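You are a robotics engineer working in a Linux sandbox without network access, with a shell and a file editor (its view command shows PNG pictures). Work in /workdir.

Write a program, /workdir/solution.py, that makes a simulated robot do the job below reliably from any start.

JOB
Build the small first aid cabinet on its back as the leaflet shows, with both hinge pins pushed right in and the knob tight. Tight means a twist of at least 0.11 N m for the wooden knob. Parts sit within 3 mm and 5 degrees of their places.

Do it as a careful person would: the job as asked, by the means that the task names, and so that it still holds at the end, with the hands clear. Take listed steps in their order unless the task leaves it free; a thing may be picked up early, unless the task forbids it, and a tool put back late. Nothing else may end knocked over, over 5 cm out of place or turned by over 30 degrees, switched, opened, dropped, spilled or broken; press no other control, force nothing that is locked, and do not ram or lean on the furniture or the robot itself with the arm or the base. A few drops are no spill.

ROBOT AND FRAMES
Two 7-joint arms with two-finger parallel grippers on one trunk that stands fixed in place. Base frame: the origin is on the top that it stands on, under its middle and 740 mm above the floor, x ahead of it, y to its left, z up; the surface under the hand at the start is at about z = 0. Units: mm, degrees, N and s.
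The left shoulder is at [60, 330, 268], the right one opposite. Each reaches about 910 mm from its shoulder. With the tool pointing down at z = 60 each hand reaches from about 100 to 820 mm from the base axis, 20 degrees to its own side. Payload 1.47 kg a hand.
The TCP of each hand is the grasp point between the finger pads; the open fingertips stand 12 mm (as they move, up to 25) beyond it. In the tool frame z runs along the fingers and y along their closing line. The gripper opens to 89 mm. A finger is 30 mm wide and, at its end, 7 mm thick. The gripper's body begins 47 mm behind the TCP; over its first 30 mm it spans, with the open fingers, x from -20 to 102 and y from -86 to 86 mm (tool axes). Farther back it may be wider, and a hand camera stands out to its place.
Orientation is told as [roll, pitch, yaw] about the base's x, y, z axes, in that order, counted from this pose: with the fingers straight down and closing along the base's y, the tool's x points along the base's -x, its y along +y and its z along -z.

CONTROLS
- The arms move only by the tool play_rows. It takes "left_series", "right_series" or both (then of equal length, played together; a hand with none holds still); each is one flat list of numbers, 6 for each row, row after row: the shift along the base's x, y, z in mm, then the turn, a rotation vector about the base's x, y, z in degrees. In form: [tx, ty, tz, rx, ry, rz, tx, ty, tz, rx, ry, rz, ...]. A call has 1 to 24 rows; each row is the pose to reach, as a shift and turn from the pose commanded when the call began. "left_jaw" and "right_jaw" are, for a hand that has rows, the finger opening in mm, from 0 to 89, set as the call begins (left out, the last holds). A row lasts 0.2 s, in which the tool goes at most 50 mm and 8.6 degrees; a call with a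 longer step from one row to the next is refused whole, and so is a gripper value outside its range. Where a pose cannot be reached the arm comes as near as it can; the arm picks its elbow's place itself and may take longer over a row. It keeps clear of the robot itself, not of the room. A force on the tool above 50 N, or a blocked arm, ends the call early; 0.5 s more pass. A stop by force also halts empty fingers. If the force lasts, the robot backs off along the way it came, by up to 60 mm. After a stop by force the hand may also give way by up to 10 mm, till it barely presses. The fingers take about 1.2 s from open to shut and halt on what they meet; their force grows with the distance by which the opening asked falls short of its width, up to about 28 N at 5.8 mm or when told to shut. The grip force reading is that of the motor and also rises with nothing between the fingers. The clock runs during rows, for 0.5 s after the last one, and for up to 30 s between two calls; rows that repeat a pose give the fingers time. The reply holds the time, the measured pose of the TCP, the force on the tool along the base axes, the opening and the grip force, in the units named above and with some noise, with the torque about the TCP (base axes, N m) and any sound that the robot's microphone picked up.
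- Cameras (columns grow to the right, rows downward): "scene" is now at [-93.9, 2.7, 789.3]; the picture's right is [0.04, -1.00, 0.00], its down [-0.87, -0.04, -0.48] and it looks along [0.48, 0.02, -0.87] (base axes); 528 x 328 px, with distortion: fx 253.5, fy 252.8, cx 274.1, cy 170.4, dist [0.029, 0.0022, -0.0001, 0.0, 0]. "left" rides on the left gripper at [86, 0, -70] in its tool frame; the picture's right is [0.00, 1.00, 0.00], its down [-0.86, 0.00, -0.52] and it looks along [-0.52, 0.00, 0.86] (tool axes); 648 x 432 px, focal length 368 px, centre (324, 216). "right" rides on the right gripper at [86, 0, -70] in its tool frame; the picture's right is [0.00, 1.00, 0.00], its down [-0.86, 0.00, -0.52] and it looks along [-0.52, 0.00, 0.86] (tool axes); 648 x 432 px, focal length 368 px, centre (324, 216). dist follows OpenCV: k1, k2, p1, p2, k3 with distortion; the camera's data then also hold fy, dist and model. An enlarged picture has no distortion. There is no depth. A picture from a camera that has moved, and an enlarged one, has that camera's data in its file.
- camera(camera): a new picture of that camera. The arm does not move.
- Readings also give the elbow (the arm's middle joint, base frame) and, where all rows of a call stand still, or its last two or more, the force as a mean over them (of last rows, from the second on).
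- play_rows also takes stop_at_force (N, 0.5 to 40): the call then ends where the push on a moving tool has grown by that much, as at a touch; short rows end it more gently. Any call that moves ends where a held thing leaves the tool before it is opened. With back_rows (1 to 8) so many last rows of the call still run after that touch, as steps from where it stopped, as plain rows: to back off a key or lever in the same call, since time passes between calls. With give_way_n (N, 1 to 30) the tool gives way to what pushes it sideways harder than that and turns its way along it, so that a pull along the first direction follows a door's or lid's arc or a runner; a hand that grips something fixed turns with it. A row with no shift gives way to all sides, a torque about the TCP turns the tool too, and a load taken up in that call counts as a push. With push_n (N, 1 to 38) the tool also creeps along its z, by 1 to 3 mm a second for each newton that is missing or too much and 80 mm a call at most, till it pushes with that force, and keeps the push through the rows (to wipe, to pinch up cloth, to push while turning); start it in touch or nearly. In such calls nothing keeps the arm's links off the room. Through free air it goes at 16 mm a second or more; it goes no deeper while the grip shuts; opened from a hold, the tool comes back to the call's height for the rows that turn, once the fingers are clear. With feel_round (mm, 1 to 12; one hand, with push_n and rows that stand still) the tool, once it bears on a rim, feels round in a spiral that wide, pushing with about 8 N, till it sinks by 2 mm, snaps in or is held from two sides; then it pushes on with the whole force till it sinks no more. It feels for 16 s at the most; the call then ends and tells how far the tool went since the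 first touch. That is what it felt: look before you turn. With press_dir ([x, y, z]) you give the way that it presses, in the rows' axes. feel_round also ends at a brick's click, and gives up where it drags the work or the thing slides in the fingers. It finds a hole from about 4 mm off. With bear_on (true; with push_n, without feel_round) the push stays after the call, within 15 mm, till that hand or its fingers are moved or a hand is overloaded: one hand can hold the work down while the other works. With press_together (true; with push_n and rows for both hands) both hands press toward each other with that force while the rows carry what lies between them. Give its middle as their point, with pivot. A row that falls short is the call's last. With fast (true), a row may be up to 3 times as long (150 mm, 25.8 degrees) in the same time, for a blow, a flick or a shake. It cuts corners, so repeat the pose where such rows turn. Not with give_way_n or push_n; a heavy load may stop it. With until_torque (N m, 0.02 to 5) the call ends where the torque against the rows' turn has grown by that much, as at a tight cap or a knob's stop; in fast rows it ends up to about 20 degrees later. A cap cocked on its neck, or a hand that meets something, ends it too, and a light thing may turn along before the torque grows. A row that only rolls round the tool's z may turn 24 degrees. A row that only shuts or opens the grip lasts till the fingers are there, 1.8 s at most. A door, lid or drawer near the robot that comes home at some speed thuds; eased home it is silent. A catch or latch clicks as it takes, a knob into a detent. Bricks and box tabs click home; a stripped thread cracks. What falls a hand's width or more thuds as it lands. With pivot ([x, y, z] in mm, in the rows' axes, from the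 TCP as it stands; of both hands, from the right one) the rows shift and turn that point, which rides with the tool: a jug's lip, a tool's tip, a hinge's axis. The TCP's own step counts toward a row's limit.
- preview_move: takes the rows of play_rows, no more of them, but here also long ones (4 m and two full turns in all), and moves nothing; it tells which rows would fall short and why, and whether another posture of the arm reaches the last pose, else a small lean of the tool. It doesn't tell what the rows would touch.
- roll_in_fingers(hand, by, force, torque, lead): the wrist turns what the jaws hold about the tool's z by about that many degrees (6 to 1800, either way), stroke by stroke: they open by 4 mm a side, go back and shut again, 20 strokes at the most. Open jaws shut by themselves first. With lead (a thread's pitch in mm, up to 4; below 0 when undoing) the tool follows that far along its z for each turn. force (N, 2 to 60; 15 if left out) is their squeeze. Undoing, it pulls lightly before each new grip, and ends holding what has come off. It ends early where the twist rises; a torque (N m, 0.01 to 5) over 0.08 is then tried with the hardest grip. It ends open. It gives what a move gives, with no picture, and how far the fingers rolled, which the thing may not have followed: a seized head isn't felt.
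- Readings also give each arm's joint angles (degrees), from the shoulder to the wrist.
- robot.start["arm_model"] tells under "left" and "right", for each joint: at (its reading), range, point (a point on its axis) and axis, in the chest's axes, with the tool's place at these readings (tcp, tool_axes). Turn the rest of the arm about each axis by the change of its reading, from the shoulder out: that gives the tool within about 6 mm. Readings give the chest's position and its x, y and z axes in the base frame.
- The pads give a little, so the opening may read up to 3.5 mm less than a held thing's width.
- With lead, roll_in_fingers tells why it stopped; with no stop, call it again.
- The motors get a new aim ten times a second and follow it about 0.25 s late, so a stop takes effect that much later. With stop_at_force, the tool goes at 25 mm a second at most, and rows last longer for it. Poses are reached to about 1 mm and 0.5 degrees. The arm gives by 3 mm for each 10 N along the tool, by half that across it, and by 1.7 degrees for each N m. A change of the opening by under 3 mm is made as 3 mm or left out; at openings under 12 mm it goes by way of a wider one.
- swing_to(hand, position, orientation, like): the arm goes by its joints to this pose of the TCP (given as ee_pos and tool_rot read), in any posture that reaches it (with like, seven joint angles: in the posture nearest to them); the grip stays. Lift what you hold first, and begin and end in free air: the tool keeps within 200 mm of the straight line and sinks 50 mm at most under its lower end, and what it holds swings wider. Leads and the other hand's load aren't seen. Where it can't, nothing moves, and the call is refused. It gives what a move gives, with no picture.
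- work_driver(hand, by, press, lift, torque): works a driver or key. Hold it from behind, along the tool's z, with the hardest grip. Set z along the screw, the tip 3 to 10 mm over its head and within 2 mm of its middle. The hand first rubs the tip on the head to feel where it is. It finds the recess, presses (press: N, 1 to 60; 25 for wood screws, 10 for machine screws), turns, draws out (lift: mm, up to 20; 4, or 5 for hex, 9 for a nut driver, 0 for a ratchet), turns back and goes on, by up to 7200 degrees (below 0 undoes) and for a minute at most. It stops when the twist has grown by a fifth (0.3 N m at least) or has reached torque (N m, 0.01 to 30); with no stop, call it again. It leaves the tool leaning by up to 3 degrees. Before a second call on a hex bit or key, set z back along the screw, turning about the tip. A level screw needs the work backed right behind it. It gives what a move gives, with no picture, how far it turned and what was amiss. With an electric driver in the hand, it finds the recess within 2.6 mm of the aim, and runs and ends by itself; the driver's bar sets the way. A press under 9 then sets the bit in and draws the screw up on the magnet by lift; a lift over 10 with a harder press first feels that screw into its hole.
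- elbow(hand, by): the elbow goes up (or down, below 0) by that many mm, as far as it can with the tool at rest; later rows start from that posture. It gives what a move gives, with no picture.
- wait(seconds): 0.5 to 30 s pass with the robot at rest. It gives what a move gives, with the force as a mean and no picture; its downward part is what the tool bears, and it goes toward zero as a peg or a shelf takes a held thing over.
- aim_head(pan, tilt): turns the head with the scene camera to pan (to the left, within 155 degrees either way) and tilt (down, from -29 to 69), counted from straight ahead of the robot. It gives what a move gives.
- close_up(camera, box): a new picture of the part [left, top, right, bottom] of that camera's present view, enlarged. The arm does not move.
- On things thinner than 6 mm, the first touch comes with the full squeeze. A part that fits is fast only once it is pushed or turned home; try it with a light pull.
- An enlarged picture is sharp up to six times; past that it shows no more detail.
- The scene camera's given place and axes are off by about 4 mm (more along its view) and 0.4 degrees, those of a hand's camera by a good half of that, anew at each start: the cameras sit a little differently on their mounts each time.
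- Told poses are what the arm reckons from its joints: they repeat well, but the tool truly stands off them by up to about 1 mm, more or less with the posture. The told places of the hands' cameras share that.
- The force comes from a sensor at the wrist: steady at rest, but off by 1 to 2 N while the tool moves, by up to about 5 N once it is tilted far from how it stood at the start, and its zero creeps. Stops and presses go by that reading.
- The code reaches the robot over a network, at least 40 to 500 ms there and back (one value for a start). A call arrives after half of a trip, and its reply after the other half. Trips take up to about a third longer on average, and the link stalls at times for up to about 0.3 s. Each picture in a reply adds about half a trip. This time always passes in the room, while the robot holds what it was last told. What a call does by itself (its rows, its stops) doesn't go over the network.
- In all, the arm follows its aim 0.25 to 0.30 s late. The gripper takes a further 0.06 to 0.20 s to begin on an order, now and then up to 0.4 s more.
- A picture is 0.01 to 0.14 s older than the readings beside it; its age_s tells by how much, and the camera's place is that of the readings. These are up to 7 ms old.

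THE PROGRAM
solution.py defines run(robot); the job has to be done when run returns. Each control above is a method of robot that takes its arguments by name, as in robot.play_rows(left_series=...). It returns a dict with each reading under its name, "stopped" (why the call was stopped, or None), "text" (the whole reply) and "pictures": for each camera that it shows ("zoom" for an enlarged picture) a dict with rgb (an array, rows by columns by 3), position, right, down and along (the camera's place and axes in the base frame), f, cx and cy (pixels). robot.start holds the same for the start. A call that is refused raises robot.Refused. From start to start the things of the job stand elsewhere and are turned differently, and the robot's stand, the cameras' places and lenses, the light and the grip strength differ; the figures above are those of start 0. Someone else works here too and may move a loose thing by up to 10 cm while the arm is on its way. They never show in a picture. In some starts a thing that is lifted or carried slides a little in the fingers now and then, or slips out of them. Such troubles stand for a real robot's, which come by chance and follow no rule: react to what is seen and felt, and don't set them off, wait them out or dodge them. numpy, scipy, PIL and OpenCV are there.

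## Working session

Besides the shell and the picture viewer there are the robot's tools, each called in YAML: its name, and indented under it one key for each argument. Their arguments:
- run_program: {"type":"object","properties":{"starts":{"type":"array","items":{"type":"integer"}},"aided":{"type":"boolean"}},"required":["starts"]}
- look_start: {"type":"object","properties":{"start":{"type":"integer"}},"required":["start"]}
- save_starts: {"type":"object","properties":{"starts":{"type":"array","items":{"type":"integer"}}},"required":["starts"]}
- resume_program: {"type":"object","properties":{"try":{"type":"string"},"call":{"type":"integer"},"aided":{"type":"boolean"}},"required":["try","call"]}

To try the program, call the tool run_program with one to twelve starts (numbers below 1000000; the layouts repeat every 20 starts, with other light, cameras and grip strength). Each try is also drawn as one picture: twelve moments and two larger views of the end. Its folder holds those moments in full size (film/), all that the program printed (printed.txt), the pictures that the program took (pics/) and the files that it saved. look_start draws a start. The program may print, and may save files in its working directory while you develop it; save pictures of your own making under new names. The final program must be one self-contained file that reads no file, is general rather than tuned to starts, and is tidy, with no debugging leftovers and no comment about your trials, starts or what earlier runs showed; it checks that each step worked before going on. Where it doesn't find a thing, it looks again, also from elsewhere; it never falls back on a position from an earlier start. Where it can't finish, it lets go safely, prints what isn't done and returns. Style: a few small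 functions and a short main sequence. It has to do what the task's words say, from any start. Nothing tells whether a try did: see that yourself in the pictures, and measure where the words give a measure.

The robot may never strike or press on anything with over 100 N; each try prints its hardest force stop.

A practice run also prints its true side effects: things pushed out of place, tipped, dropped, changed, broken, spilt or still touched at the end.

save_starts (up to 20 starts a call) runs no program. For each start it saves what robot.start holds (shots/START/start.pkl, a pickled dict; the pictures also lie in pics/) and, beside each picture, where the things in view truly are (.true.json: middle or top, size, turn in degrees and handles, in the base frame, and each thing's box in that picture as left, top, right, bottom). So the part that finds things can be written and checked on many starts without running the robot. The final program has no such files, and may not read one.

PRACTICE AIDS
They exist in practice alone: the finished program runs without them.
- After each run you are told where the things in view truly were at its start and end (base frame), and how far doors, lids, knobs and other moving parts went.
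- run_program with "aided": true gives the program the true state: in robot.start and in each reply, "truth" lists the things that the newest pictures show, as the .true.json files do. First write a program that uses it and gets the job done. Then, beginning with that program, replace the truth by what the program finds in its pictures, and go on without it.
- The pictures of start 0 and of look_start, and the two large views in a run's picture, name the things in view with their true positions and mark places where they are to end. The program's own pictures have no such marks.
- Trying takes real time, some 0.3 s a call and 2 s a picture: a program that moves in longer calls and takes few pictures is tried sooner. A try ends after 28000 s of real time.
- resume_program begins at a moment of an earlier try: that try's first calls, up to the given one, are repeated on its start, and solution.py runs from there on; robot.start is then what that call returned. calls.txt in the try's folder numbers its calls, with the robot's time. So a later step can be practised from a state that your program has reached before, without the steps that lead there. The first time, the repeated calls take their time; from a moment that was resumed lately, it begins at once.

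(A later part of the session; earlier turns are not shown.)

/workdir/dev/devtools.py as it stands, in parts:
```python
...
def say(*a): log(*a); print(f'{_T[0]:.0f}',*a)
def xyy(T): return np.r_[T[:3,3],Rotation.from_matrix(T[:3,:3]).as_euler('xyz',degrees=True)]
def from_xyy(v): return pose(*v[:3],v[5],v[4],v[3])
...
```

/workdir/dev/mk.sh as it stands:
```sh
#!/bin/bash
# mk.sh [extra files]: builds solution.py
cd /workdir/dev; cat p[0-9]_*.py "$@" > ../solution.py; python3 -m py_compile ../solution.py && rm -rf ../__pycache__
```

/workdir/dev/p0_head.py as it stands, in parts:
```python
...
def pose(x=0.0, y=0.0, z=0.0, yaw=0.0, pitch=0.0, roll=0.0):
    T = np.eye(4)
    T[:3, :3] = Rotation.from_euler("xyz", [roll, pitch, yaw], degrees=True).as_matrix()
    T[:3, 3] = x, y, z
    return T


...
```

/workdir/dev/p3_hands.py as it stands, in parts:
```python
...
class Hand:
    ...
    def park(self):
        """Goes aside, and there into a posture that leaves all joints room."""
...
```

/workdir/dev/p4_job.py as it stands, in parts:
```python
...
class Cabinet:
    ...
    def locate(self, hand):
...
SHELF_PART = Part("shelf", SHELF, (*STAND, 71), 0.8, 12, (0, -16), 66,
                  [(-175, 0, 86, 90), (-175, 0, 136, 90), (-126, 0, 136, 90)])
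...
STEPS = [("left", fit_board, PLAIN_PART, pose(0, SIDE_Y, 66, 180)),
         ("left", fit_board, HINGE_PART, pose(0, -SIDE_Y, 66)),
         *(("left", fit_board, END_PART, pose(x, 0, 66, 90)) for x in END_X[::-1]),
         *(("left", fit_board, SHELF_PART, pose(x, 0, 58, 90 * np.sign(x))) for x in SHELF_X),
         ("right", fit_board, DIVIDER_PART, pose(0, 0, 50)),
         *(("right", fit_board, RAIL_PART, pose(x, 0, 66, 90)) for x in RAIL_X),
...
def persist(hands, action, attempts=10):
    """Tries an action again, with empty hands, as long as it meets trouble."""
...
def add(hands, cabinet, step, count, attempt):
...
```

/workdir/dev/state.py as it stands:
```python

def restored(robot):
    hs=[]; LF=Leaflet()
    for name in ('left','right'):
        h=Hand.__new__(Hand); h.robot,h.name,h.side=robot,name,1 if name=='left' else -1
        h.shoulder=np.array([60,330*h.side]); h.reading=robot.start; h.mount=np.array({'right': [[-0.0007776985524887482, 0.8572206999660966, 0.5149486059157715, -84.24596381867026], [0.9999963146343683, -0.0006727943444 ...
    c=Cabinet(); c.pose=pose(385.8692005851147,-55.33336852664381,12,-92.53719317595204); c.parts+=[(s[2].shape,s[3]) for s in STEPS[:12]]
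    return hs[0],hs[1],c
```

```bash
cd /workdir/dev; cp x9.py x9k.py; python3 res2.py 58 212 4 >/dev/null; cat > x9.py <<'E'

def _run(robot):
    left,right,cabinet=restored(robot); hands=(left,right)
    persist(hands, lambda attempt: right.leaflet.locate(robot, 0))
    SHELF_PART.last=cabinet.pose@pose(-175,0,86,90)
    persist(hands, lambda attempt: add(hands, cabinet, STEPS[4], 2, attempt+1), 4)
    persist(hands, lambda attempt: add(hands, cabinet, STEPS[5], 1, attempt), 4)
    left.park()
E
./mk.sh devtools.py state.py x9.py
```

```text
(no output)
```

resume_program:
  try: "058_start212"
  call: 338
  aided: true

```text
start 212: the program ran to its end; ended at 725 s after 115 calls; force stops 0; side effects: none; picture: runs/064_start212/film.png
truly, at the start (base frame, mm): cabinet back panel middle [387.0, 22.0, 6.0], turned -87.0 degrees; hinge side middle [336.0, 304.0, 47.0], turned 170.0 degrees; plain side middle [327.0, 254.0, 41.0], turned 170.0 degrees; end board middle [366.0, 471.0, 46.0], turned -100.0 degrees; grooved shelf middle [350.0, 384.0, 42.0], turned -100.0 degrees; end board middle [358.0, 427.0, 46.0], turned -100.0 degrees; grooved shelf middle [343.0, 341.0, 42.0], turned -100.0 degrees; divider middle [344.0, -404.0, 30.0], turned 14.0 degrees; guard rail middle [165.0, 119.0, 6.0], turned -30.0 degrees; guard rail middle [197.0, -58.0, 6.0], turned 0.0 degrees; guard rail middle [239.0, 47.0, 6.0], turned -4.0 degrees; glazed cabinet door middle [360.0, -238.0, 30.0], turned 180.0 degrees; hinge pin middle [208.0, -438.0, 13.0], turned -76.0 degrees; hinge pin middle [252.0, -427.0, 13.0], turned -76.0 degrees; wooden knob middle [443.0, -435.0, 15.0], turned -120.0 degrees; board stand middle [347.0, 362.0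, 15.0], turned -100.0 degrees
truly, at the end (base frame, mm): cabinet back panel middle [386.0, 22.0, 6.0], turned -87.0 degrees; hinge side middle [297.0, 18.0, 46.0], turned -87.0 degrees; plain side middle [470.0, 27.0, 40.0], turned 93.0 degrees; end board middle [393.0, -104.0, 45.0], turned -87.0 degrees; grooved shelf middle [389.0, -20.0, 41.0], turned 93.0 degrees; end board middle [380.0, 148.0, 45.0], turned -87.0 degrees; grooved shelf middle [385.0, 64.0, 41.0], turned -87.0 degrees; divider middle [344.0, -404.0, 30.0], turned 14.0 degrees; guard rail middle [165.0, 119.0, 6.0], turned -30.0 degrees; guard rail middle [197.0, -58.0, 6.0], turned 0.0 degrees; guard rail middle [239.0, 47.0, 6.0], turned -4.0 degrees; glazed cabinet door middle [360.0, -238.0, 30.0], turned 180.0 degrees; hinge pin middle [208.0, -438.0, 13.0], turned -76.0 degrees; hinge pin middle [252.0, -427.0, 13.0], turned -76.0 degrees; wooden knob middle [443.0, -435.0, 15.0], turned -120.0 degrees; red knob middle [305.0, 565.0, 16.0], turned -90.0 degrees
end 724.6 19 pics
```

```bash
cd /workdir/dev; sed -i "s/^def xyy(T): return /import warnings; warnings.simplefilter('ignore')\ndef xyy(T): return /" devtools.py; mkdir -p old/v65; cp p[0-4]_*.py old/v65/; ./mk.sh devtools.py; awk 'length>120' p[0-4]_*.py
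```

```text
    flanks = [(x * (15 if z < 12 else 18), s * y, z) for x in (-1, 0, 1) for s in (-1, 1) for y, z in zip(widths, heights)]
```

run_program:
  starts: [111,131,151,137,157,126,146,135,122,124]
  aided: true

```text
start 111: the program ran to its end; ended at 1845 s after 873 calls; force stops 0; side effects: none; picture: runs/065_start111/film.png
truly, at the start (base frame, mm): cabinet back panel middle [386.0, -49.0, 6.0], turned -95.0 degrees; hinge side middle [337.0, 201.0, 47.0], turned -167.0 degrees; plain side middle [348.0, 152.0, 41.0], turned -167.0 degrees; end board middle [300.0, 367.0, 46.0], turned -77.0 degrees; grooved shelf middle [319.0, 281.0, 42.0], turned -77.0 degrees; end board middle [310.0, 324.0, 46.0], turned -77.0 degrees; grooved shelf middle [329.0, 238.0, 42.0], turned -77.0 degrees; divider middle [241.0, -483.0, 30.0], turned 12.0 degrees; guard rail middle [191.0, 9.0, 6.0], turned 19.0 degrees; guard rail middle [162.0, -207.0, 6.0], turned -18.0 degrees; guard rail middle [250.0, -52.0, 6.0], turned 1.0 degrees; glazed cabinet door middle [366.0, -327.0, 30.0], turned 178.0 degrees; wooden knob middle [365.0, -497.0, 15.0], turned -84.0 degrees; door rest middle [366.0, -334.0, 9.0], turned -2.0 degrees; leaflet middle [629.0, -80.0, 133.0], turned -90.0 degrees; board stand middle [324.0, 259.0, 15.0], turned -77.0 degrees
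truly, at the end (base frame, mm): cabinet back panel middle [386.0, -49.0, 6.0], turned -95.0 degrees; hinge side middle [296.0, -42.0, 46.0], turned -95.0 degrees; plain side middle [469.0, -56.0, 40.0], turned 85.0 degrees; end board middle [376.0, -175.0, 45.0], turned -94.0 degrees; grooved shelf middle [383.0, -91.0, 41.0], turned 85.0 degrees; end board middle [396.0, 77.0, 45.0], turned -95.0 degrees; grooved shelf middle [390.0, -7.0, 41.0], turned -94.0 degrees; divider middle [386.0, -49.0, 37.0], turned 85.0 degrees; guard rail middle [387.0, -34.0, 72.0], turned 86.0 degrees; guard rail middle [394.0, 50.0, 72.0], turned -94.0 degrees; guard rail middle [381.0, -117.0, 72.0], turned -95.0 degrees; glazed cabinet door middle [380.0, -50.0, 90.0], turned -95.0 degrees; wooden knob middle [457.0, -57.0, 105.0], turned 9.0 degrees; red knob middle [305.0, 465.0, 16.0], turned -90.0 degrees; long glazing bead middle [380.0, 550.0, 9.0], turned 0.0 degrees; first aid sign middle [230.0, 540.0, 6.0], turned 180.0 degrees
1006 TROUBLE no hand can bring the rail from where it lies
1092 TROUBLE no hand can bring the rail from where it lies
1299 DOOR [0.8 1. ] 0.0 truth [0.5 1. ] like [0.87, 0.98]
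1841 DOOR [1.4 0.4] -0.1 truth [1.5 1.1] like [0.93, 0.99]
end 1845.0 151 pics

start 131: the program ran to its end; ended at 1602 s after 859 calls; force stops 0; side effects: none; picture: runs/065_start131/film.png
truly, at the start (base frame, mm): cabinet back panel middle [386.0, -49.0, 6.0], turned -95.0 degrees; hinge side middle [337.0, 201.0, 47.0], turned -167.0 degrees; plain side middle [348.0, 152.0, 41.0], turned -167.0 degrees; end board middle [300.0, 367.0, 46.0], turned -77.0 degrees; grooved shelf middle [319.0, 281.0, 42.0], turned -77.0 degrees; end board middle [310.0, 324.0, 46.0], turned -77.0 degrees; grooved shelf middle [329.0, 238.0, 42.0], turned -77.0 degrees; divider middle [241.0, -483.0, 30.0], turned 12.0 degrees; guard rail middle [191.0, 9.0, 6.0], turned 19.0 degrees; guard rail middle [162.0, -207.0, 6.0], turned -18.0 degrees; guard rail middle [250.0, -52.0, 6.0], turned 1.0 degrees; glazed cabinet door middle [366.0, -327.0, 30.0], turned 178.0 degrees; wooden knob middle [365.0, -497.0, 15.0], turned -84.0 degrees; board stand middle [324.0, 259.0, 15.0], turned -77.0 degrees; leaflet middle [629.0, -80.0, 133.0], turned -90.0 degrees; door rest middle [366.0, -334.0, 9.0], turned -2.0 degrees
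truly, at the end (base frame, mm): cabinet back panel middle [386.0, -48.0, 6.0], turned -95.0 degrees; hinge side middle [296.0, -40.0, 46.0], turned -95.0 degrees; plain side middle [469.0, -54.0, 40.0], turned 85.0 degrees; end board middle [376.0, -173.0, 45.0], turned -95.0 degrees; grooved shelf middle [383.0, -89.0, 41.0], turned 85.0 degrees; end board middle [398.0, 78.0, 45.0], turned -95.0 degrees; grooved shelf middle [390.0, -6.0, 41.0], turned -95.0 degrees; divider middle [386.0, -47.0, 37.0], turned 85.0 degrees; guard rail middle [388.0, -32.0, 72.0], turned 85.0 degrees; guard rail middle [395.0, 52.0, 72.0], turned -95.0 degrees; guard rail middle [380.0, -115.0, 72.0], turned 85.0 degrees; glazed cabinet door middle [379.0, -48.0, 90.0], turned -95.0 degrees; wooden knob middle [456.0, -55.0, 105.0], turned 7.0 degrees; red knob middle [305.0, 465.0, 16.0], turned -90.0 degrees; long glazing bead middle [380.0, 550.0, 9.0], turned 0.0 degrees; first aid sign middle [230.0, 540.0, 6.0], turned 180.0 degrees
866 TROUBLE the fingers missed the rail
1062 DOOR [0.9 1.1] 0.3 truth [1.4 2.1] like [0.84, 0.99]
1158 TROUBLE the pin does not go right in
1598 DOOR [ 1.1 -0.2] 0.1 truth [0.6 0. ] like [0.75, 0.99]
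end 1601.6 151 pics

start 151: the program ran to its end; ended at 1688 s after 846 calls; force stops 0; side effects: none; picture: runs/065_start151/film.png
truly, at the start (base frame, mm): cabinet back panel middle [386.0, -49.0, 6.0], turned -95.0 degrees; hinge side middle [337.0, 201.0, 47.0], turned -167.0 degrees; plain side middle [348.0, 152.0, 41.0], turned -167.0 degrees; end board middle [300.0, 367.0, 46.0], turned -77.0 degrees; grooved shelf middle [319.0, 281.0, 42.0], turned -77.0 degrees; end board middle [310.0, 324.0, 46.0], turned -77.0 degrees; grooved shelf middle [329.0, 238.0, 42.0], turned -77.0 degrees; divider middle [241.0, -483.0, 30.0], turned 12.0 degrees; guard rail middle [191.0, 9.0, 6.0], turned 19.0 degrees; guard rail middle [162.0, -207.0, 6.0], turned -18.0 degrees; guard rail middle [250.0, -52.0, 6.0], turned 1.0 degrees; glazed cabinet door middle [366.0, -327.0, 30.0], turned 178.0 degrees; wooden knob middle [365.0, -497.0, 15.0], turned -84.0 degrees; board stand middle [324.0, 259.0, 15.0], turned -77.0 degrees; door rest middle [366.0, -334.0, 9.0], turned -2.0 degrees; leaflet middle [629.0, -80.0, 133.0], turned -90.0 degrees
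truly, at the end (base frame, mm): cabinet back panel middle [386.0, -47.0, 6.0], turned -95.0 degrees; hinge side middle [296.0, -40.0, 46.0], turned -95.0 degrees; plain side middle [469.0, -54.0, 40.0], turned 85.0 degrees; end board middle [375.0, -173.0, 45.0], turned -95.0 degrees; grooved shelf middle [382.0, -89.0, 41.0], turned 85.0 degrees; end board middle [397.0, 78.0, 45.0], turned -95.0 degrees; grooved shelf middle [389.0, -5.0, 41.0], turned -95.0 degrees; divider middle [385.0, -47.0, 37.0], turned 85.0 degrees; guard rail middle [387.0, -32.0, 72.0], turned 85.0 degrees; guard rail middle [394.0, 52.0, 72.0], turned -95.0 degrees; guard rail middle [380.0, -115.0, 72.0], turned -95.0 degrees; glazed cabinet door middle [378.0, -47.0, 90.0], turned -95.0 degrees; wooden knob middle [455.0, -53.0, 105.0], turned 11.0 degrees; red knob middle [305.0, 465.0, 16.0], turned -90.0 degrees; long glazing bead middle [380.0, 550.0, 9.0], turned 0.0 degrees; first aid sign middle [230.0, 540.0, 6.0], turned 180.0 degrees
979 TROUBLE no hand can bring the rail from where it lies
1172 DOOR [0.7 0.3] 0.5 truth [0.5 0. ] like [0.85, 0.99]
1684 DOOR [ 0.7 -1.4] 0.2 truth [ 0.7 -1. ] like [0.7, 0.98]
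end 1687.8 148 pics

start 137: the program ran to its end; ended at 1603 s after 820 calls; force stops 0; side effects: none; picture: runs/065_start137/film.png
truly, at the start (base frame, mm): cabinet back panel middle [385.0, -55.0, 6.0], turned -93.0 degrees; hinge side middle [273.0, 192.0, 47.0], turned 170.0 degrees; plain side middle [264.0, 142.0, 41.0], turned 170.0 degrees; end board middle [302.0, 358.0, 46.0], turned -100.0 degrees; grooved shelf middle [287.0, 272.0, 42.0], turned -100.0 degrees; end board middle [295.0, 315.0, 46.0], turned -100.0 degrees; grooved shelf middle [280.0, 228.0, 42.0], turned -100.0 degrees; divider middle [261.0, -555.0, 30.0], turned -35.0 degrees; guard rail middle [141.0, -16.0, 6.0], turned -15.0 degrees; guard rail middle [174.0, -205.0, 6.0], turned -9.0 degrees; guard rail middle [218.0, -15.0, 6.0], turned 7.0 degrees; glazed cabinet door middle [366.0, -323.0, 30.0], turned -179.0 degrees; wooden knob middle [514.0, -501.0, 15.0], turned -74.0 degrees; door rest middle [366.0, -329.0, 9.0], turned 1.0 degrees; board stand middle [283.0, 250.0, 15.0], turned -100.0 degrees; leaflet middle [624.0, -84.0, 133.0], turned -89.0 degrees
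truly, at the end (base frame, mm): cabinet back panel middle [384.0, -55.0, 6.0], turned -92.0 degrees; hinge side middle [294.0, -51.0, 46.0], turned -92.0 degrees; plain side middle [468.0, -58.0, 40.0], turned 88.0 degrees; end board middle [380.0, -180.0, 45.0], turned -92.0 degrees; grooved shelf middle [383.0, -97.0, 41.0], turned 88.0 degrees; end board middle [390.0, 71.0, 45.0], turned -92.0 degrees; grooved shelf middle [386.0, -12.0, 41.0], turned -92.0 degrees; divider middle [385.0, -54.0, 37.0], turned 88.0 degrees; guard rail middle [388.0, 45.0, 72.0], turned -92.0 degrees; guard rail middle [385.0, -39.0, 72.0], turned -92.0 degrees; guard rail middle [382.0, -122.0, 72.0], turned -92.0 degrees; glazed cabinet door middle [376.0, -54.0, 90.0], turned -92.0 degrees; wooden knob middle [453.0, -57.0, 105.0], turned 21.0 degrees; red knob middle [305.0, 465.0, 16.0], turned -90.0 degrees; long glazing bead middle [380.0, 550.0, 9.0], turned 0.0 degrees; pin block middle [217.0, -523.0, 8.0], turned -125.0 degrees
1075 DOOR [0.4 1.7] 0.2 truth [0.2 1. ] like [0.98, 0.99]
1095 TROUBLE the door sits askew
1110 DOOR [-0.   0.1] 0.1 truth [0.3 0. ] like [0.98, 0.99]
1600 DOOR [-0.2 -1.5] -0.1 truth [-0.7 -1. ] like [0.84, 0.99]
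end 1603.2 145 pics

start 157: the program ran to its end; ended at 1644 s after 875 calls; force stops 0; side effects: none; picture: runs/065_start157/film.png
truly, at the start (base frame, mm): cabinet back panel middle [385.0, -55.0, 6.0], turned -93.0 degrees; hinge side middle [273.0, 192.0, 47.0], turned 170.0 degrees; plain side middle [264.0, 142.0, 41.0], turned 170.0 degrees; end board middle [302.0, 358.0, 46.0], turned -100.0 degrees; grooved shelf middle [287.0, 272.0, 42.0], turned -100.0 degrees; end board middle [295.0, 315.0, 46.0], turned -100.0 degrees; grooved shelf middle [280.0, 228.0, 42.0], turned -100.0 degrees; divider middle [261.0, -555.0, 30.0], turned -35.0 degrees; guard rail middle [141.0, -16.0, 6.0], turned -15.0 degrees; guard rail middle [174.0, -205.0, 6.0], turned -9.0 degrees; guard rail middle [218.0, -15.0, 6.0], turned 7.0 degrees; glazed cabinet door middle [366.0, -323.0, 30.0], turned -179.0 degrees; wooden knob middle [514.0, -501.0, 15.0], turned -74.0 degrees; door rest middle [366.0, -329.0, 9.0], turned 1.0 degrees; leaflet middle [624.0, -84.0, 133.0], turned -89.0 degrees; board stand middle [283.0, 250.0, 15.0], turned -100.0 degrees
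truly, at the end (base frame, mm): cabinet back panel middle [385.0, -55.0, 6.0], turned -93.0 degrees; hinge side middle [295.0, -51.0, 46.0], turned -93.0 degrees; plain side middle [468.0, -58.0, 40.0], turned 87.0 degrees; end board middle [379.0, -181.0, 45.0], turned -93.0 degrees; grooved shelf middle [383.0, -97.0, 41.0], turned 87.0 degrees; end board middle [391.0, 71.0, 45.0], turned -93.0 degrees; grooved shelf middle [387.0, -13.0, 41.0], turned -93.0 degrees; divider middle [385.0, -55.0, 37.0], turned 87.0 degrees; guard rail middle [390.0, 45.0, 72.0], turned -92.0 degrees; guard rail middle [386.0, -39.0, 72.0], turned -92.0 degrees; guard rail middle [382.0, -122.0, 72.0], turned -93.0 degrees; glazed cabinet door middle [377.0, -55.0, 90.0], turned -93.0 degrees; wooden knob middle [455.0, -59.0, 105.0], turned 10.0 degrees; red knob middle [305.0, 465.0, 16.0], turned -90.0 degrees; long glazing bead middle [380.0, 550.0, 9.0], turned 0.0 degrees; pin block middle [216.0, -523.0, 8.0], turned -126.0 degrees
975 TROUBLE the door does not lie flat
1123 DOOR [ 0.5 -0.2] 0.3 truth [0.3 0. ] like [0.95, 0.99]
1364 TROUBLE the knob is not where it was seen
1641 DOOR [ 0.4 -1. ] -0.0 truth [ 0.4 -1. ] like [0.91, 0.99]
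end 1644.2 153 pics

start 126: the program ran to its end; ended at 1812 s after 859 calls; force stops 0; side effects: none; picture: runs/065_start126/film.png
truly, at the start (base frame, mm): cabinet back panel middle [399.0, 51.0, 6.0], turned -81.0 degrees; hinge side middle [398.0, 303.0, 47.0], turned -180.0 degrees; plain side middle [398.0, 252.0, 41.0], turned -180.0 degrees; end board middle [397.0, 472.0, 46.0], turned -90.0 degrees; grooved shelf middle [397.0, 384.0, 42.0], turned -90.0 degrees; end board middle [397.0, 428.0, 46.0], turned -90.0 degrees; grooved shelf middle [397.0, 340.0, 42.0], turned -90.0 degrees; divider middle [355.0, -398.0, 30.0], turned 13.0 degrees; guard rail middle [177.0, 169.0, 6.0], turned 11.0 degrees; guard rail middle [186.0, -141.0, 6.0], turned -4.0 degrees; guard rail middle [222.0, -31.0, 6.0], turned 1.0 degrees; glazed cabinet door middle [374.0, -243.0, 30.0], turned -178.0 degrees; hinge pin middle [218.0, -429.0, 13.0], turned -77.0 degrees; hinge pin middle [262.0, -419.0, 13.0], turned -77.0 degrees; wooden knob middle [486.0, -386.0, 15.0], turned -99.0 degrees; board stand middle [397.0, 362.0, 15.0], turned -90.0 degrees
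truly, at the end (base frame, mm): cabinet back panel middle [399.0, 51.0, 6.0], turned -80.0 degrees; hinge side middle [310.0, 36.0, 46.0], turned -81.0 degrees; plain side middle [481.0, 65.0, 40.0], turned 100.0 degrees; end board middle [420.0, -74.0, 45.0], turned -80.0 degrees; grooved shelf middle [406.0, 9.0, 41.0], turned 100.0 degrees; end board middle [379.0, 175.0, 45.0], turned -80.0 degrees; grooved shelf middle [392.0, 92.0, 41.0], turned -80.0 degrees; divider middle [399.0, 51.0, 37.0], turned 99.0 degrees; guard rail middle [397.0, 67.0, 72.0], turned 100.0 degrees; guard rail middle [383.0, 149.0, 72.0], turned -80.0 degrees; guard rail middle [411.0, -16.0, 72.0], turned -80.0 degrees; glazed cabinet door middle [393.0, 49.0, 90.0], turned -80.0 degrees; wooden knob middle [470.0, 62.0, 105.0], turned 6.0 degrees; red knob middle [305.0, 565.0, 16.0], turned -90.0 degrees; pin block middle [301.0, -410.0, 8.0], turned -77.0 degrees; short glazing bead middle [415.0, 560.0, 9.0], turned -90.0 degrees
810 TROUBLE the fingers missed the rail
1207 DOOR [1.3 0.2] 0.1 truth [2.  0.6] like [0.98, 0.99]
1331 TROUBLE the hinge pin is not in its place
1808 DOOR [0.8 0.2] 0.0 truth [1.  0.7] like [0.98, 0.99]
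end 1811.6 152 pics

start 146: the program ran to its end; ended at 1717 s after 923 calls; force stops 0; side effects: none; picture: runs/065_start146/film.png
truly, at the start (base frame, mm): cabinet back panel middle [399.0, 51.0, 6.0], turned -81.0 degrees; hinge side middle [398.0, 303.0, 47.0], turned -180.0 degrees; plain side middle [398.0, 252.0, 41.0], turned -180.0 degrees; end board middle [397.0, 472.0, 46.0], turned -90.0 degrees; grooved shelf middle [397.0, 384.0, 42.0], turned -90.0 degrees; end board middle [397.0, 428.0, 46.0], turned -90.0 degrees; grooved shelf middle [397.0, 340.0, 42.0], turned -90.0 degrees; divider middle [355.0, -398.0, 30.0], turned 13.0 degrees; guard rail middle [177.0, 169.0, 6.0], turned 11.0 degrees; guard rail middle [186.0, -141.0, 6.0], turned -4.0 degrees; guard rail middle [222.0, -31.0, 6.0], turned 1.0 degrees; glazed cabinet door middle [374.0, -243.0, 30.0], turned -178.0 degrees; hinge pin middle [218.0, -429.0, 13.0], turned -77.0 degrees; hinge pin middle [262.0, -419.0, 13.0], turned -77.0 degrees; wooden knob middle [486.0, -386.0, 15.0], turned -99.0 degrees; board stand middle [397.0, 362.0, 15.0], turned -90.0 degrees
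truly, at the end (base frame, mm): cabinet back panel middle [399.0, 51.0, 6.0], turned -81.0 degrees; hinge side middle [310.0, 36.0, 46.0], turned -81.0 degrees; plain side middle [481.0, 64.0, 40.0], turned 99.0 degrees; end board middle [419.0, -74.0, 45.0], turned -81.0 degrees; grooved shelf middle [406.0, 9.0, 41.0], turned 99.0 degrees; end board middle [379.0, 175.0, 45.0], turned -80.0 degrees; grooved shelf middle [392.0, 92.0, 41.0], turned -81.0 degrees; divider middle [398.0, 51.0, 37.0], turned 99.0 degrees; guard rail middle [396.0, 67.0, 72.0], turned 99.0 degrees; guard rail middle [382.0, 150.0, 72.0], turned -81.0 degrees; guard rail middle [409.0, -16.0, 72.0], turned -81.0 degrees; glazed cabinet door middle [393.0, 51.0, 90.0], turned -80.0 degrees; wooden knob middle [469.0, 64.0, 105.0], turned -175.0 degrees; red knob middle [305.0, 565.0, 16.0], turned -90.0 degrees; pin block middle [301.0, -410.0, 8.0], turned -77.0 degrees; short glazing bead middle [415.0, 560.0, 9.0], turned -90.0 degrees
716 TROUBLE the fingers missed the rail
1119 DOOR [0.9 0.3] 0.4 truth [0.  0.9] like [0.97, 0.97]
1714 DOOR [-1.   0.8] 0.3 truth [-1.   1.1] like [0.97, 0.97]
end 1716.9 156 pics

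start 135: the program ran to its end; ended at 1560 s after 834 calls; force stops 0; side effects: none; picture: runs/065_start135/film.png
truly, at the start (base frame, mm): cabinet back panel middle [381.0, 24.0, 6.0], turned -92.0 degrees; hinge side middle [299.0, 302.0, 47.0], turned -166.0 degrees; plain side middle [311.0, 253.0, 41.0], turned -166.0 degrees; end board middle [259.0, 467.0, 46.0], turned -76.0 degrees; grooved shelf middle [280.0, 381.0, 42.0], turned -76.0 degrees; end board middle [270.0, 424.0, 46.0], turned -76.0 degrees; grooved shelf middle [290.0, 339.0, 42.0], turned -76.0 degrees; divider middle [318.0, -431.0, 30.0], turned -7.0 degrees; guard rail middle [178.0, 103.0, 6.0], turned 17.0 degrees; guard rail middle [150.0, -81.0, 6.0], turned -9.0 degrees; guard rail middle [242.0, 36.0, 6.0], turned 9.0 degrees; glazed cabinet door middle [360.0, -238.0, 30.0], turned 180.0 degrees; hinge pin middle [179.0, -413.0, 13.0], turned -97.0 degrees; hinge pin middle [224.0, -419.0, 13.0], turned -97.0 degrees; wooden knob middle [538.0, -359.0, 15.0], turned -100.0 degrees; board stand middle [285.0, 360.0, 15.0], turned -76.0 degrees
truly, at the end (base frame, mm): cabinet back panel middle [381.0, 25.0, 6.0], turned -92.0 degrees; hinge side middle [291.0, 28.0, 46.0], turned -92.0 degrees; plain side middle [464.0, 22.0, 40.0], turned 88.0 degrees; end board middle [376.0, -101.0, 45.0], turned -92.0 degrees; grooved shelf middle [379.0, -17.0, 41.0], turned 88.0 degrees; end board middle [386.0, 151.0, 45.0], turned -92.0 degrees; grooved shelf middle [382.0, 67.0, 41.0], turned -92.0 degrees; divider middle [380.0, 25.0, 37.0], turned 88.0 degrees; guard rail middle [382.0, 40.0, 72.0], turned 88.0 degrees; guard rail middle [385.0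, 125.0, 72.0], turned -92.0 degrees; guard rail middle [378.0, -43.0, 72.0], turned 88.0 degrees; glazed cabinet door middle [373.0, 25.0, 90.0], turned -92.0 degrees; hinge pin middle [278.0, -100.0, 84.0], turned -91.0 degrees; hinge pin middle [289.0, 157.0, 84.0], turned 86.0 degrees; wooden knob middle [451.0, 22.0, 105.0], turned 168.0 degrees; red knob middle [305.0, 565.0, 16.0], turned -90.0 degrees
891 TROUBLE no hand can bring the rail from where it lies
1102 DOOR [ 0.6 -0.1] 0.3 truth [0.3 0. ] like [0.98, 0.99]
1556 DOOR [ 0.3 -0.9] 0.3 truth [ 0.3 -1. ] like [0.98, 0.99]
end 1559.8 146 pics

start 122: the program ran to its end; ended at 1873 s after 870 calls; force stops 0; side effects: none; picture: runs/065_start122/film.png
truly, at the start (base frame, mm): cabinet back panel middle [400.0, 5.0, 6.0], turned -96.0 degrees; hinge side middle [320.0, 252.0, 47.0], turned -176.0 degrees; plain side middle [324.0, 201.0, 41.0], turned -176.0 degrees; end board middle [310.0, 421.0, 46.0], turned -86.0 degrees; grooved shelf middle [315.0, 333.0, 42.0], turned -86.0 degrees; end board middle [313.0, 377.0, 46.0], turned -86.0 degrees; grooved shelf middle [318.0, 289.0, 42.0], turned -86.0 degrees; divider middle [286.0, -448.0, 30.0], turned 21.0 degrees; guard rail middle [160.0, 69.0, 6.0], turned 13.0 degrees; guard rail middle [177.0, -115.0, 6.0], turned -21.0 degrees; guard rail middle [233.0, 75.0, 6.0], turned -3.0 degrees; glazed cabinet door middle [371.0, -275.0, 30.0], turned 179.0 degrees; wooden knob middle [385.0, -442.0, 15.0], turned -107.0 degrees; leaflet middle [632.0, -15.0, 133.0], turned -90.0 degrees; door rest middle [371.0, -282.0, 9.0], turned -1.0 degrees; board stand middle [317.0, 311.0, 15.0], turned -86.0 degrees
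truly, at the end (base frame, mm): cabinet back panel middle [399.0, 3.0, 6.0], turned -96.0 degrees; hinge side middle [310.0, 13.0, 46.0], turned -96.0 degrees; plain side middle [482.0, -4.0, 40.0], turned 84.0 degrees; end board middle [387.0, -122.0, 45.0], turned -96.0 degrees; grooved shelf middle [396.0, -38.0, 41.0], turned 84.0 degrees; end board middle [412.0, 129.0, 45.0], turned -95.0 degrees; grooved shelf middle [404.0, 45.0, 41.0], turned -95.0 degrees; divider middle [400.0, 4.0, 37.0], turned 84.0 degrees; guard rail middle [409.0, 103.0, 72.0], turned 84.0 degrees; guard rail middle [401.0, 20.0, 72.0], turned -96.0 degrees; guard rail middle [393.0, -64.0, 72.0], turned 84.0 degrees; glazed cabinet door middle [393.0, 5.0, 90.0], turned -96.0 degrees; wooden knob middle [471.0, -3.0, 105.0], turned -13.0 degrees; red knob middle [305.0, 515.0, 16.0], turned -90.0 degrees; pin block middle [233.0, -468.0, 8.0], turned -70.0 degrees; short glazing bead middle [415.0, 510.0, 9.0], turned -90.0 degrees
1190 DOOR [-0.2  0.5] 0.7 truth [1.5 3.1] like [0.85, 0.79]
1825 DOOR [ 4.5 -0.6] -0.2 truth [1.7 0.1] like [0.99, 0.77]
1848 TROUBLE the door sits askew
1868 DOOR [-1.4 -0.6] -0.1 truth [-1.3  0.8] like [0.95, 0.97]
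end 1872.3 157 pics

start 124: the program ran to its end; ended at 1772 s after 816 calls; force stops 0; side effects: none; picture: runs/065_start124/film.png
truly, at the start (base frame, mm): cabinet back panel middle [381.0, -75.0, 6.0], turned -92.0 degrees; hinge side middle [295.0, 208.0, 47.0], turned 163.0 degrees; plain side middle [280.0, 160.0, 41.0], turned 163.0 degrees; end board middle [345.0, 370.0, 46.0], turned -107.0 degrees; grooved shelf middle [319.0, 286.0, 42.0], turned -107.0 degrees; end board middle [332.0, 328.0, 46.0], turned -107.0 degrees; grooved shelf middle [306.0, 244.0, 42.0], turned -107.0 degrees; divider middle [303.0, -513.0, 30.0], turned -3.0 degrees; guard rail middle [145.0, -48.0, 6.0], turned -9.0 degrees; guard rail middle [188.0, -230.0, 6.0], turned -2.0 degrees; guard rail middle [224.0, -59.0, 6.0], turned -1.0 degrees; glazed cabinet door middle [367.0, -344.0, 30.0], turned -179.0 degrees; wooden knob middle [593.0, -488.0, 15.0], turned -67.0 degrees; leaflet middle [629.0, -80.0, 133.0], turned -90.0 degrees; door rest middle [367.0, -350.0, 9.0], turned 1.0 degrees; board stand middle [312.0, 265.0, 15.0], turned -107.0 degrees
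truly, at the end (base frame, mm): cabinet back panel middle [380.0, -74.0, 6.0], turned -92.0 degrees; hinge side middle [290.0, -71.0, 46.0], turned -92.0 degrees; plain side middle [464.0, -76.0, 40.0], turned 88.0 degrees; end board middle [377.0, -200.0, 45.0], turned -92.0 degrees; grooved shelf middle [379.0, -116.0, 41.0], turned 88.0 degrees; end board middle [385.0, 52.0, 45.0], turned -92.0 degrees; grooved shelf middle [382.0, -31.0, 41.0], turned -92.0 degrees; divider middle [380.0, -73.0, 37.0], turned 88.0 degrees; guard rail middle [381.0, -58.0, 72.0], turned -92.0 degrees; guard rail middle [378.0, -141.0, 72.0], turned -92.0 degrees; glazed cabinet door middle [372.0, -74.0, 90.0], turned -92.0 degrees; wooden knob middle [450.0, -77.0, 105.0], turned 29.0 degrees; red knob middle [305.0, 465.0, 16.0], turned -90.0 degrees; pin block middle [249.0, -511.0, 8.0], turned -93.0 degrees; long glazing bead middle [380.0, 550.0, 9.0], turned 0.0 degrees; first aid sign middle [230.0, 540.0, 6.0], turned 180.0 degrees
1225 DOOR [0.5 0.4] 0.3 truth [1.2 1. ] like [0.98, 0.99]
1768 DOOR [ 0.7 -0.9] 0.1 truth [ 0.3 -1. ] like [0.98, 0.99]
end 1772.2 145 pics
```

```bash
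cd /workdir/dev; ls; cat mk.sh; wc -l p0_head.py p1_shapes.py p2_vision.py p3_hands.py p4_job.py; awk 'length>120 {print FILENAME": "FNR": "length}' p0_head.py p1_shapes.py p2_vision.py p3_hands.py p4_job.py; python3 ok.py 65
```

```text
bias.py
devtools.py
drop.py
ed.py
fc.py
fz.py
h1.py
ih.py
kin.py
lg
mk.sh
mont.py
off.py
ok.py
old
p0_head.py
p1_shapes.py
p2_vision.py
p3_hands.py
p4_job.py
pk.py
res.py
res2.py
rv.py
s0.py
s1.py
sg.py
spread.py
state.py
stop_door.py
t_.py
tilt.py
tr.py
u.py
v.py
x1.py
x2.py
x3.py
x4.py
x5.py
x6.py
x7.py
x8.py
x9.py
x9k.py
z1.py
z10.py
z2.py
z3.py
z4.py
z5.py
z6.py
z7.py
z8.py
z9.py
#!/bin/bash
# mk.sh [extra files]: builds solution.py
cd /workdir/dev; cat p[0-9]_*.py "$@" > ../solution.py; python3 -m py_compile ../solution.py && rm -rf ../__pycache__
   72 p0_head.py
  130 p1_shapes.py
  193 p2_vision.py
  182 p3_hands.py
  628 p4_job.py
 1205 total
p4_job.py: 197: 123
065_start111 missing [] worst [('wooden knob', [2.2, 0.9, 0.0]), ('glazed cabinet door', [1.5, 1.1, -0.0])] pins [1.4, 0.8] tilt 0
065_start122 missing [] worst [('wooden knob', [-1.3, 1.7, -0.0]), ('glazed cabinet door', [-1.4, 0.8, 0.0])] pins [-0.5, 0.2] tilt 0
065_start124 missing [] worst [('plain side', [-0.7, 1.0, -0.0]), ('grooved shelf', [-1.1, 0.6, -0.0])] pins [0.2, 0.1] tilt 0
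065_start126 missing [] worst [('wooden knob', [1.0, 1.3, 0.0]), ('glazed cabinet door', [1.0, 0.7, -0.0])] pins [0.8, 0.3] tilt 0
065_start131 missing [] worst [('hinge pin', [-1.1, 0.6, 0.2]), ('end board', [-0.5, 1.2, 0.1])] pins [-0.1, -1.1] tilt 0
065_start135 missing [] worst [('hinge pin', [0.7, -1.5, -0.2]), ('guard rail', [1.1, 0.5, 0.0])] pins [0.7, -0.5] tilt 0
065_start137 missing [] worst [('wooden knob', [-0.5, -1.6, 0.1]), ('divider', [-1.0, 0.9, 0.0])] pins [-0.2, -0.4] tilt 1
065_start146 missing [] worst [('hinge pin', [-2.1, 0.5, -0.1]), ('glazed cabinet door', [-1.1, 1.1, 0.0])] pins [0.5, -2.1] tilt 0
065_start151 missing [] worst [('end board', [0.6, 1.6, 0.1]), ('hinge pin', [-0.1, -1.6, -0.1])] pins [-0.1, -0.9] tilt 0
065_start157 missing [] worst [('glazed cabinet door', [0.4, -1.0, -0.0]), ('wooden knob', [0.9, -0.4, 0.0])] pins [0.6, -0.7] tilt 0
```

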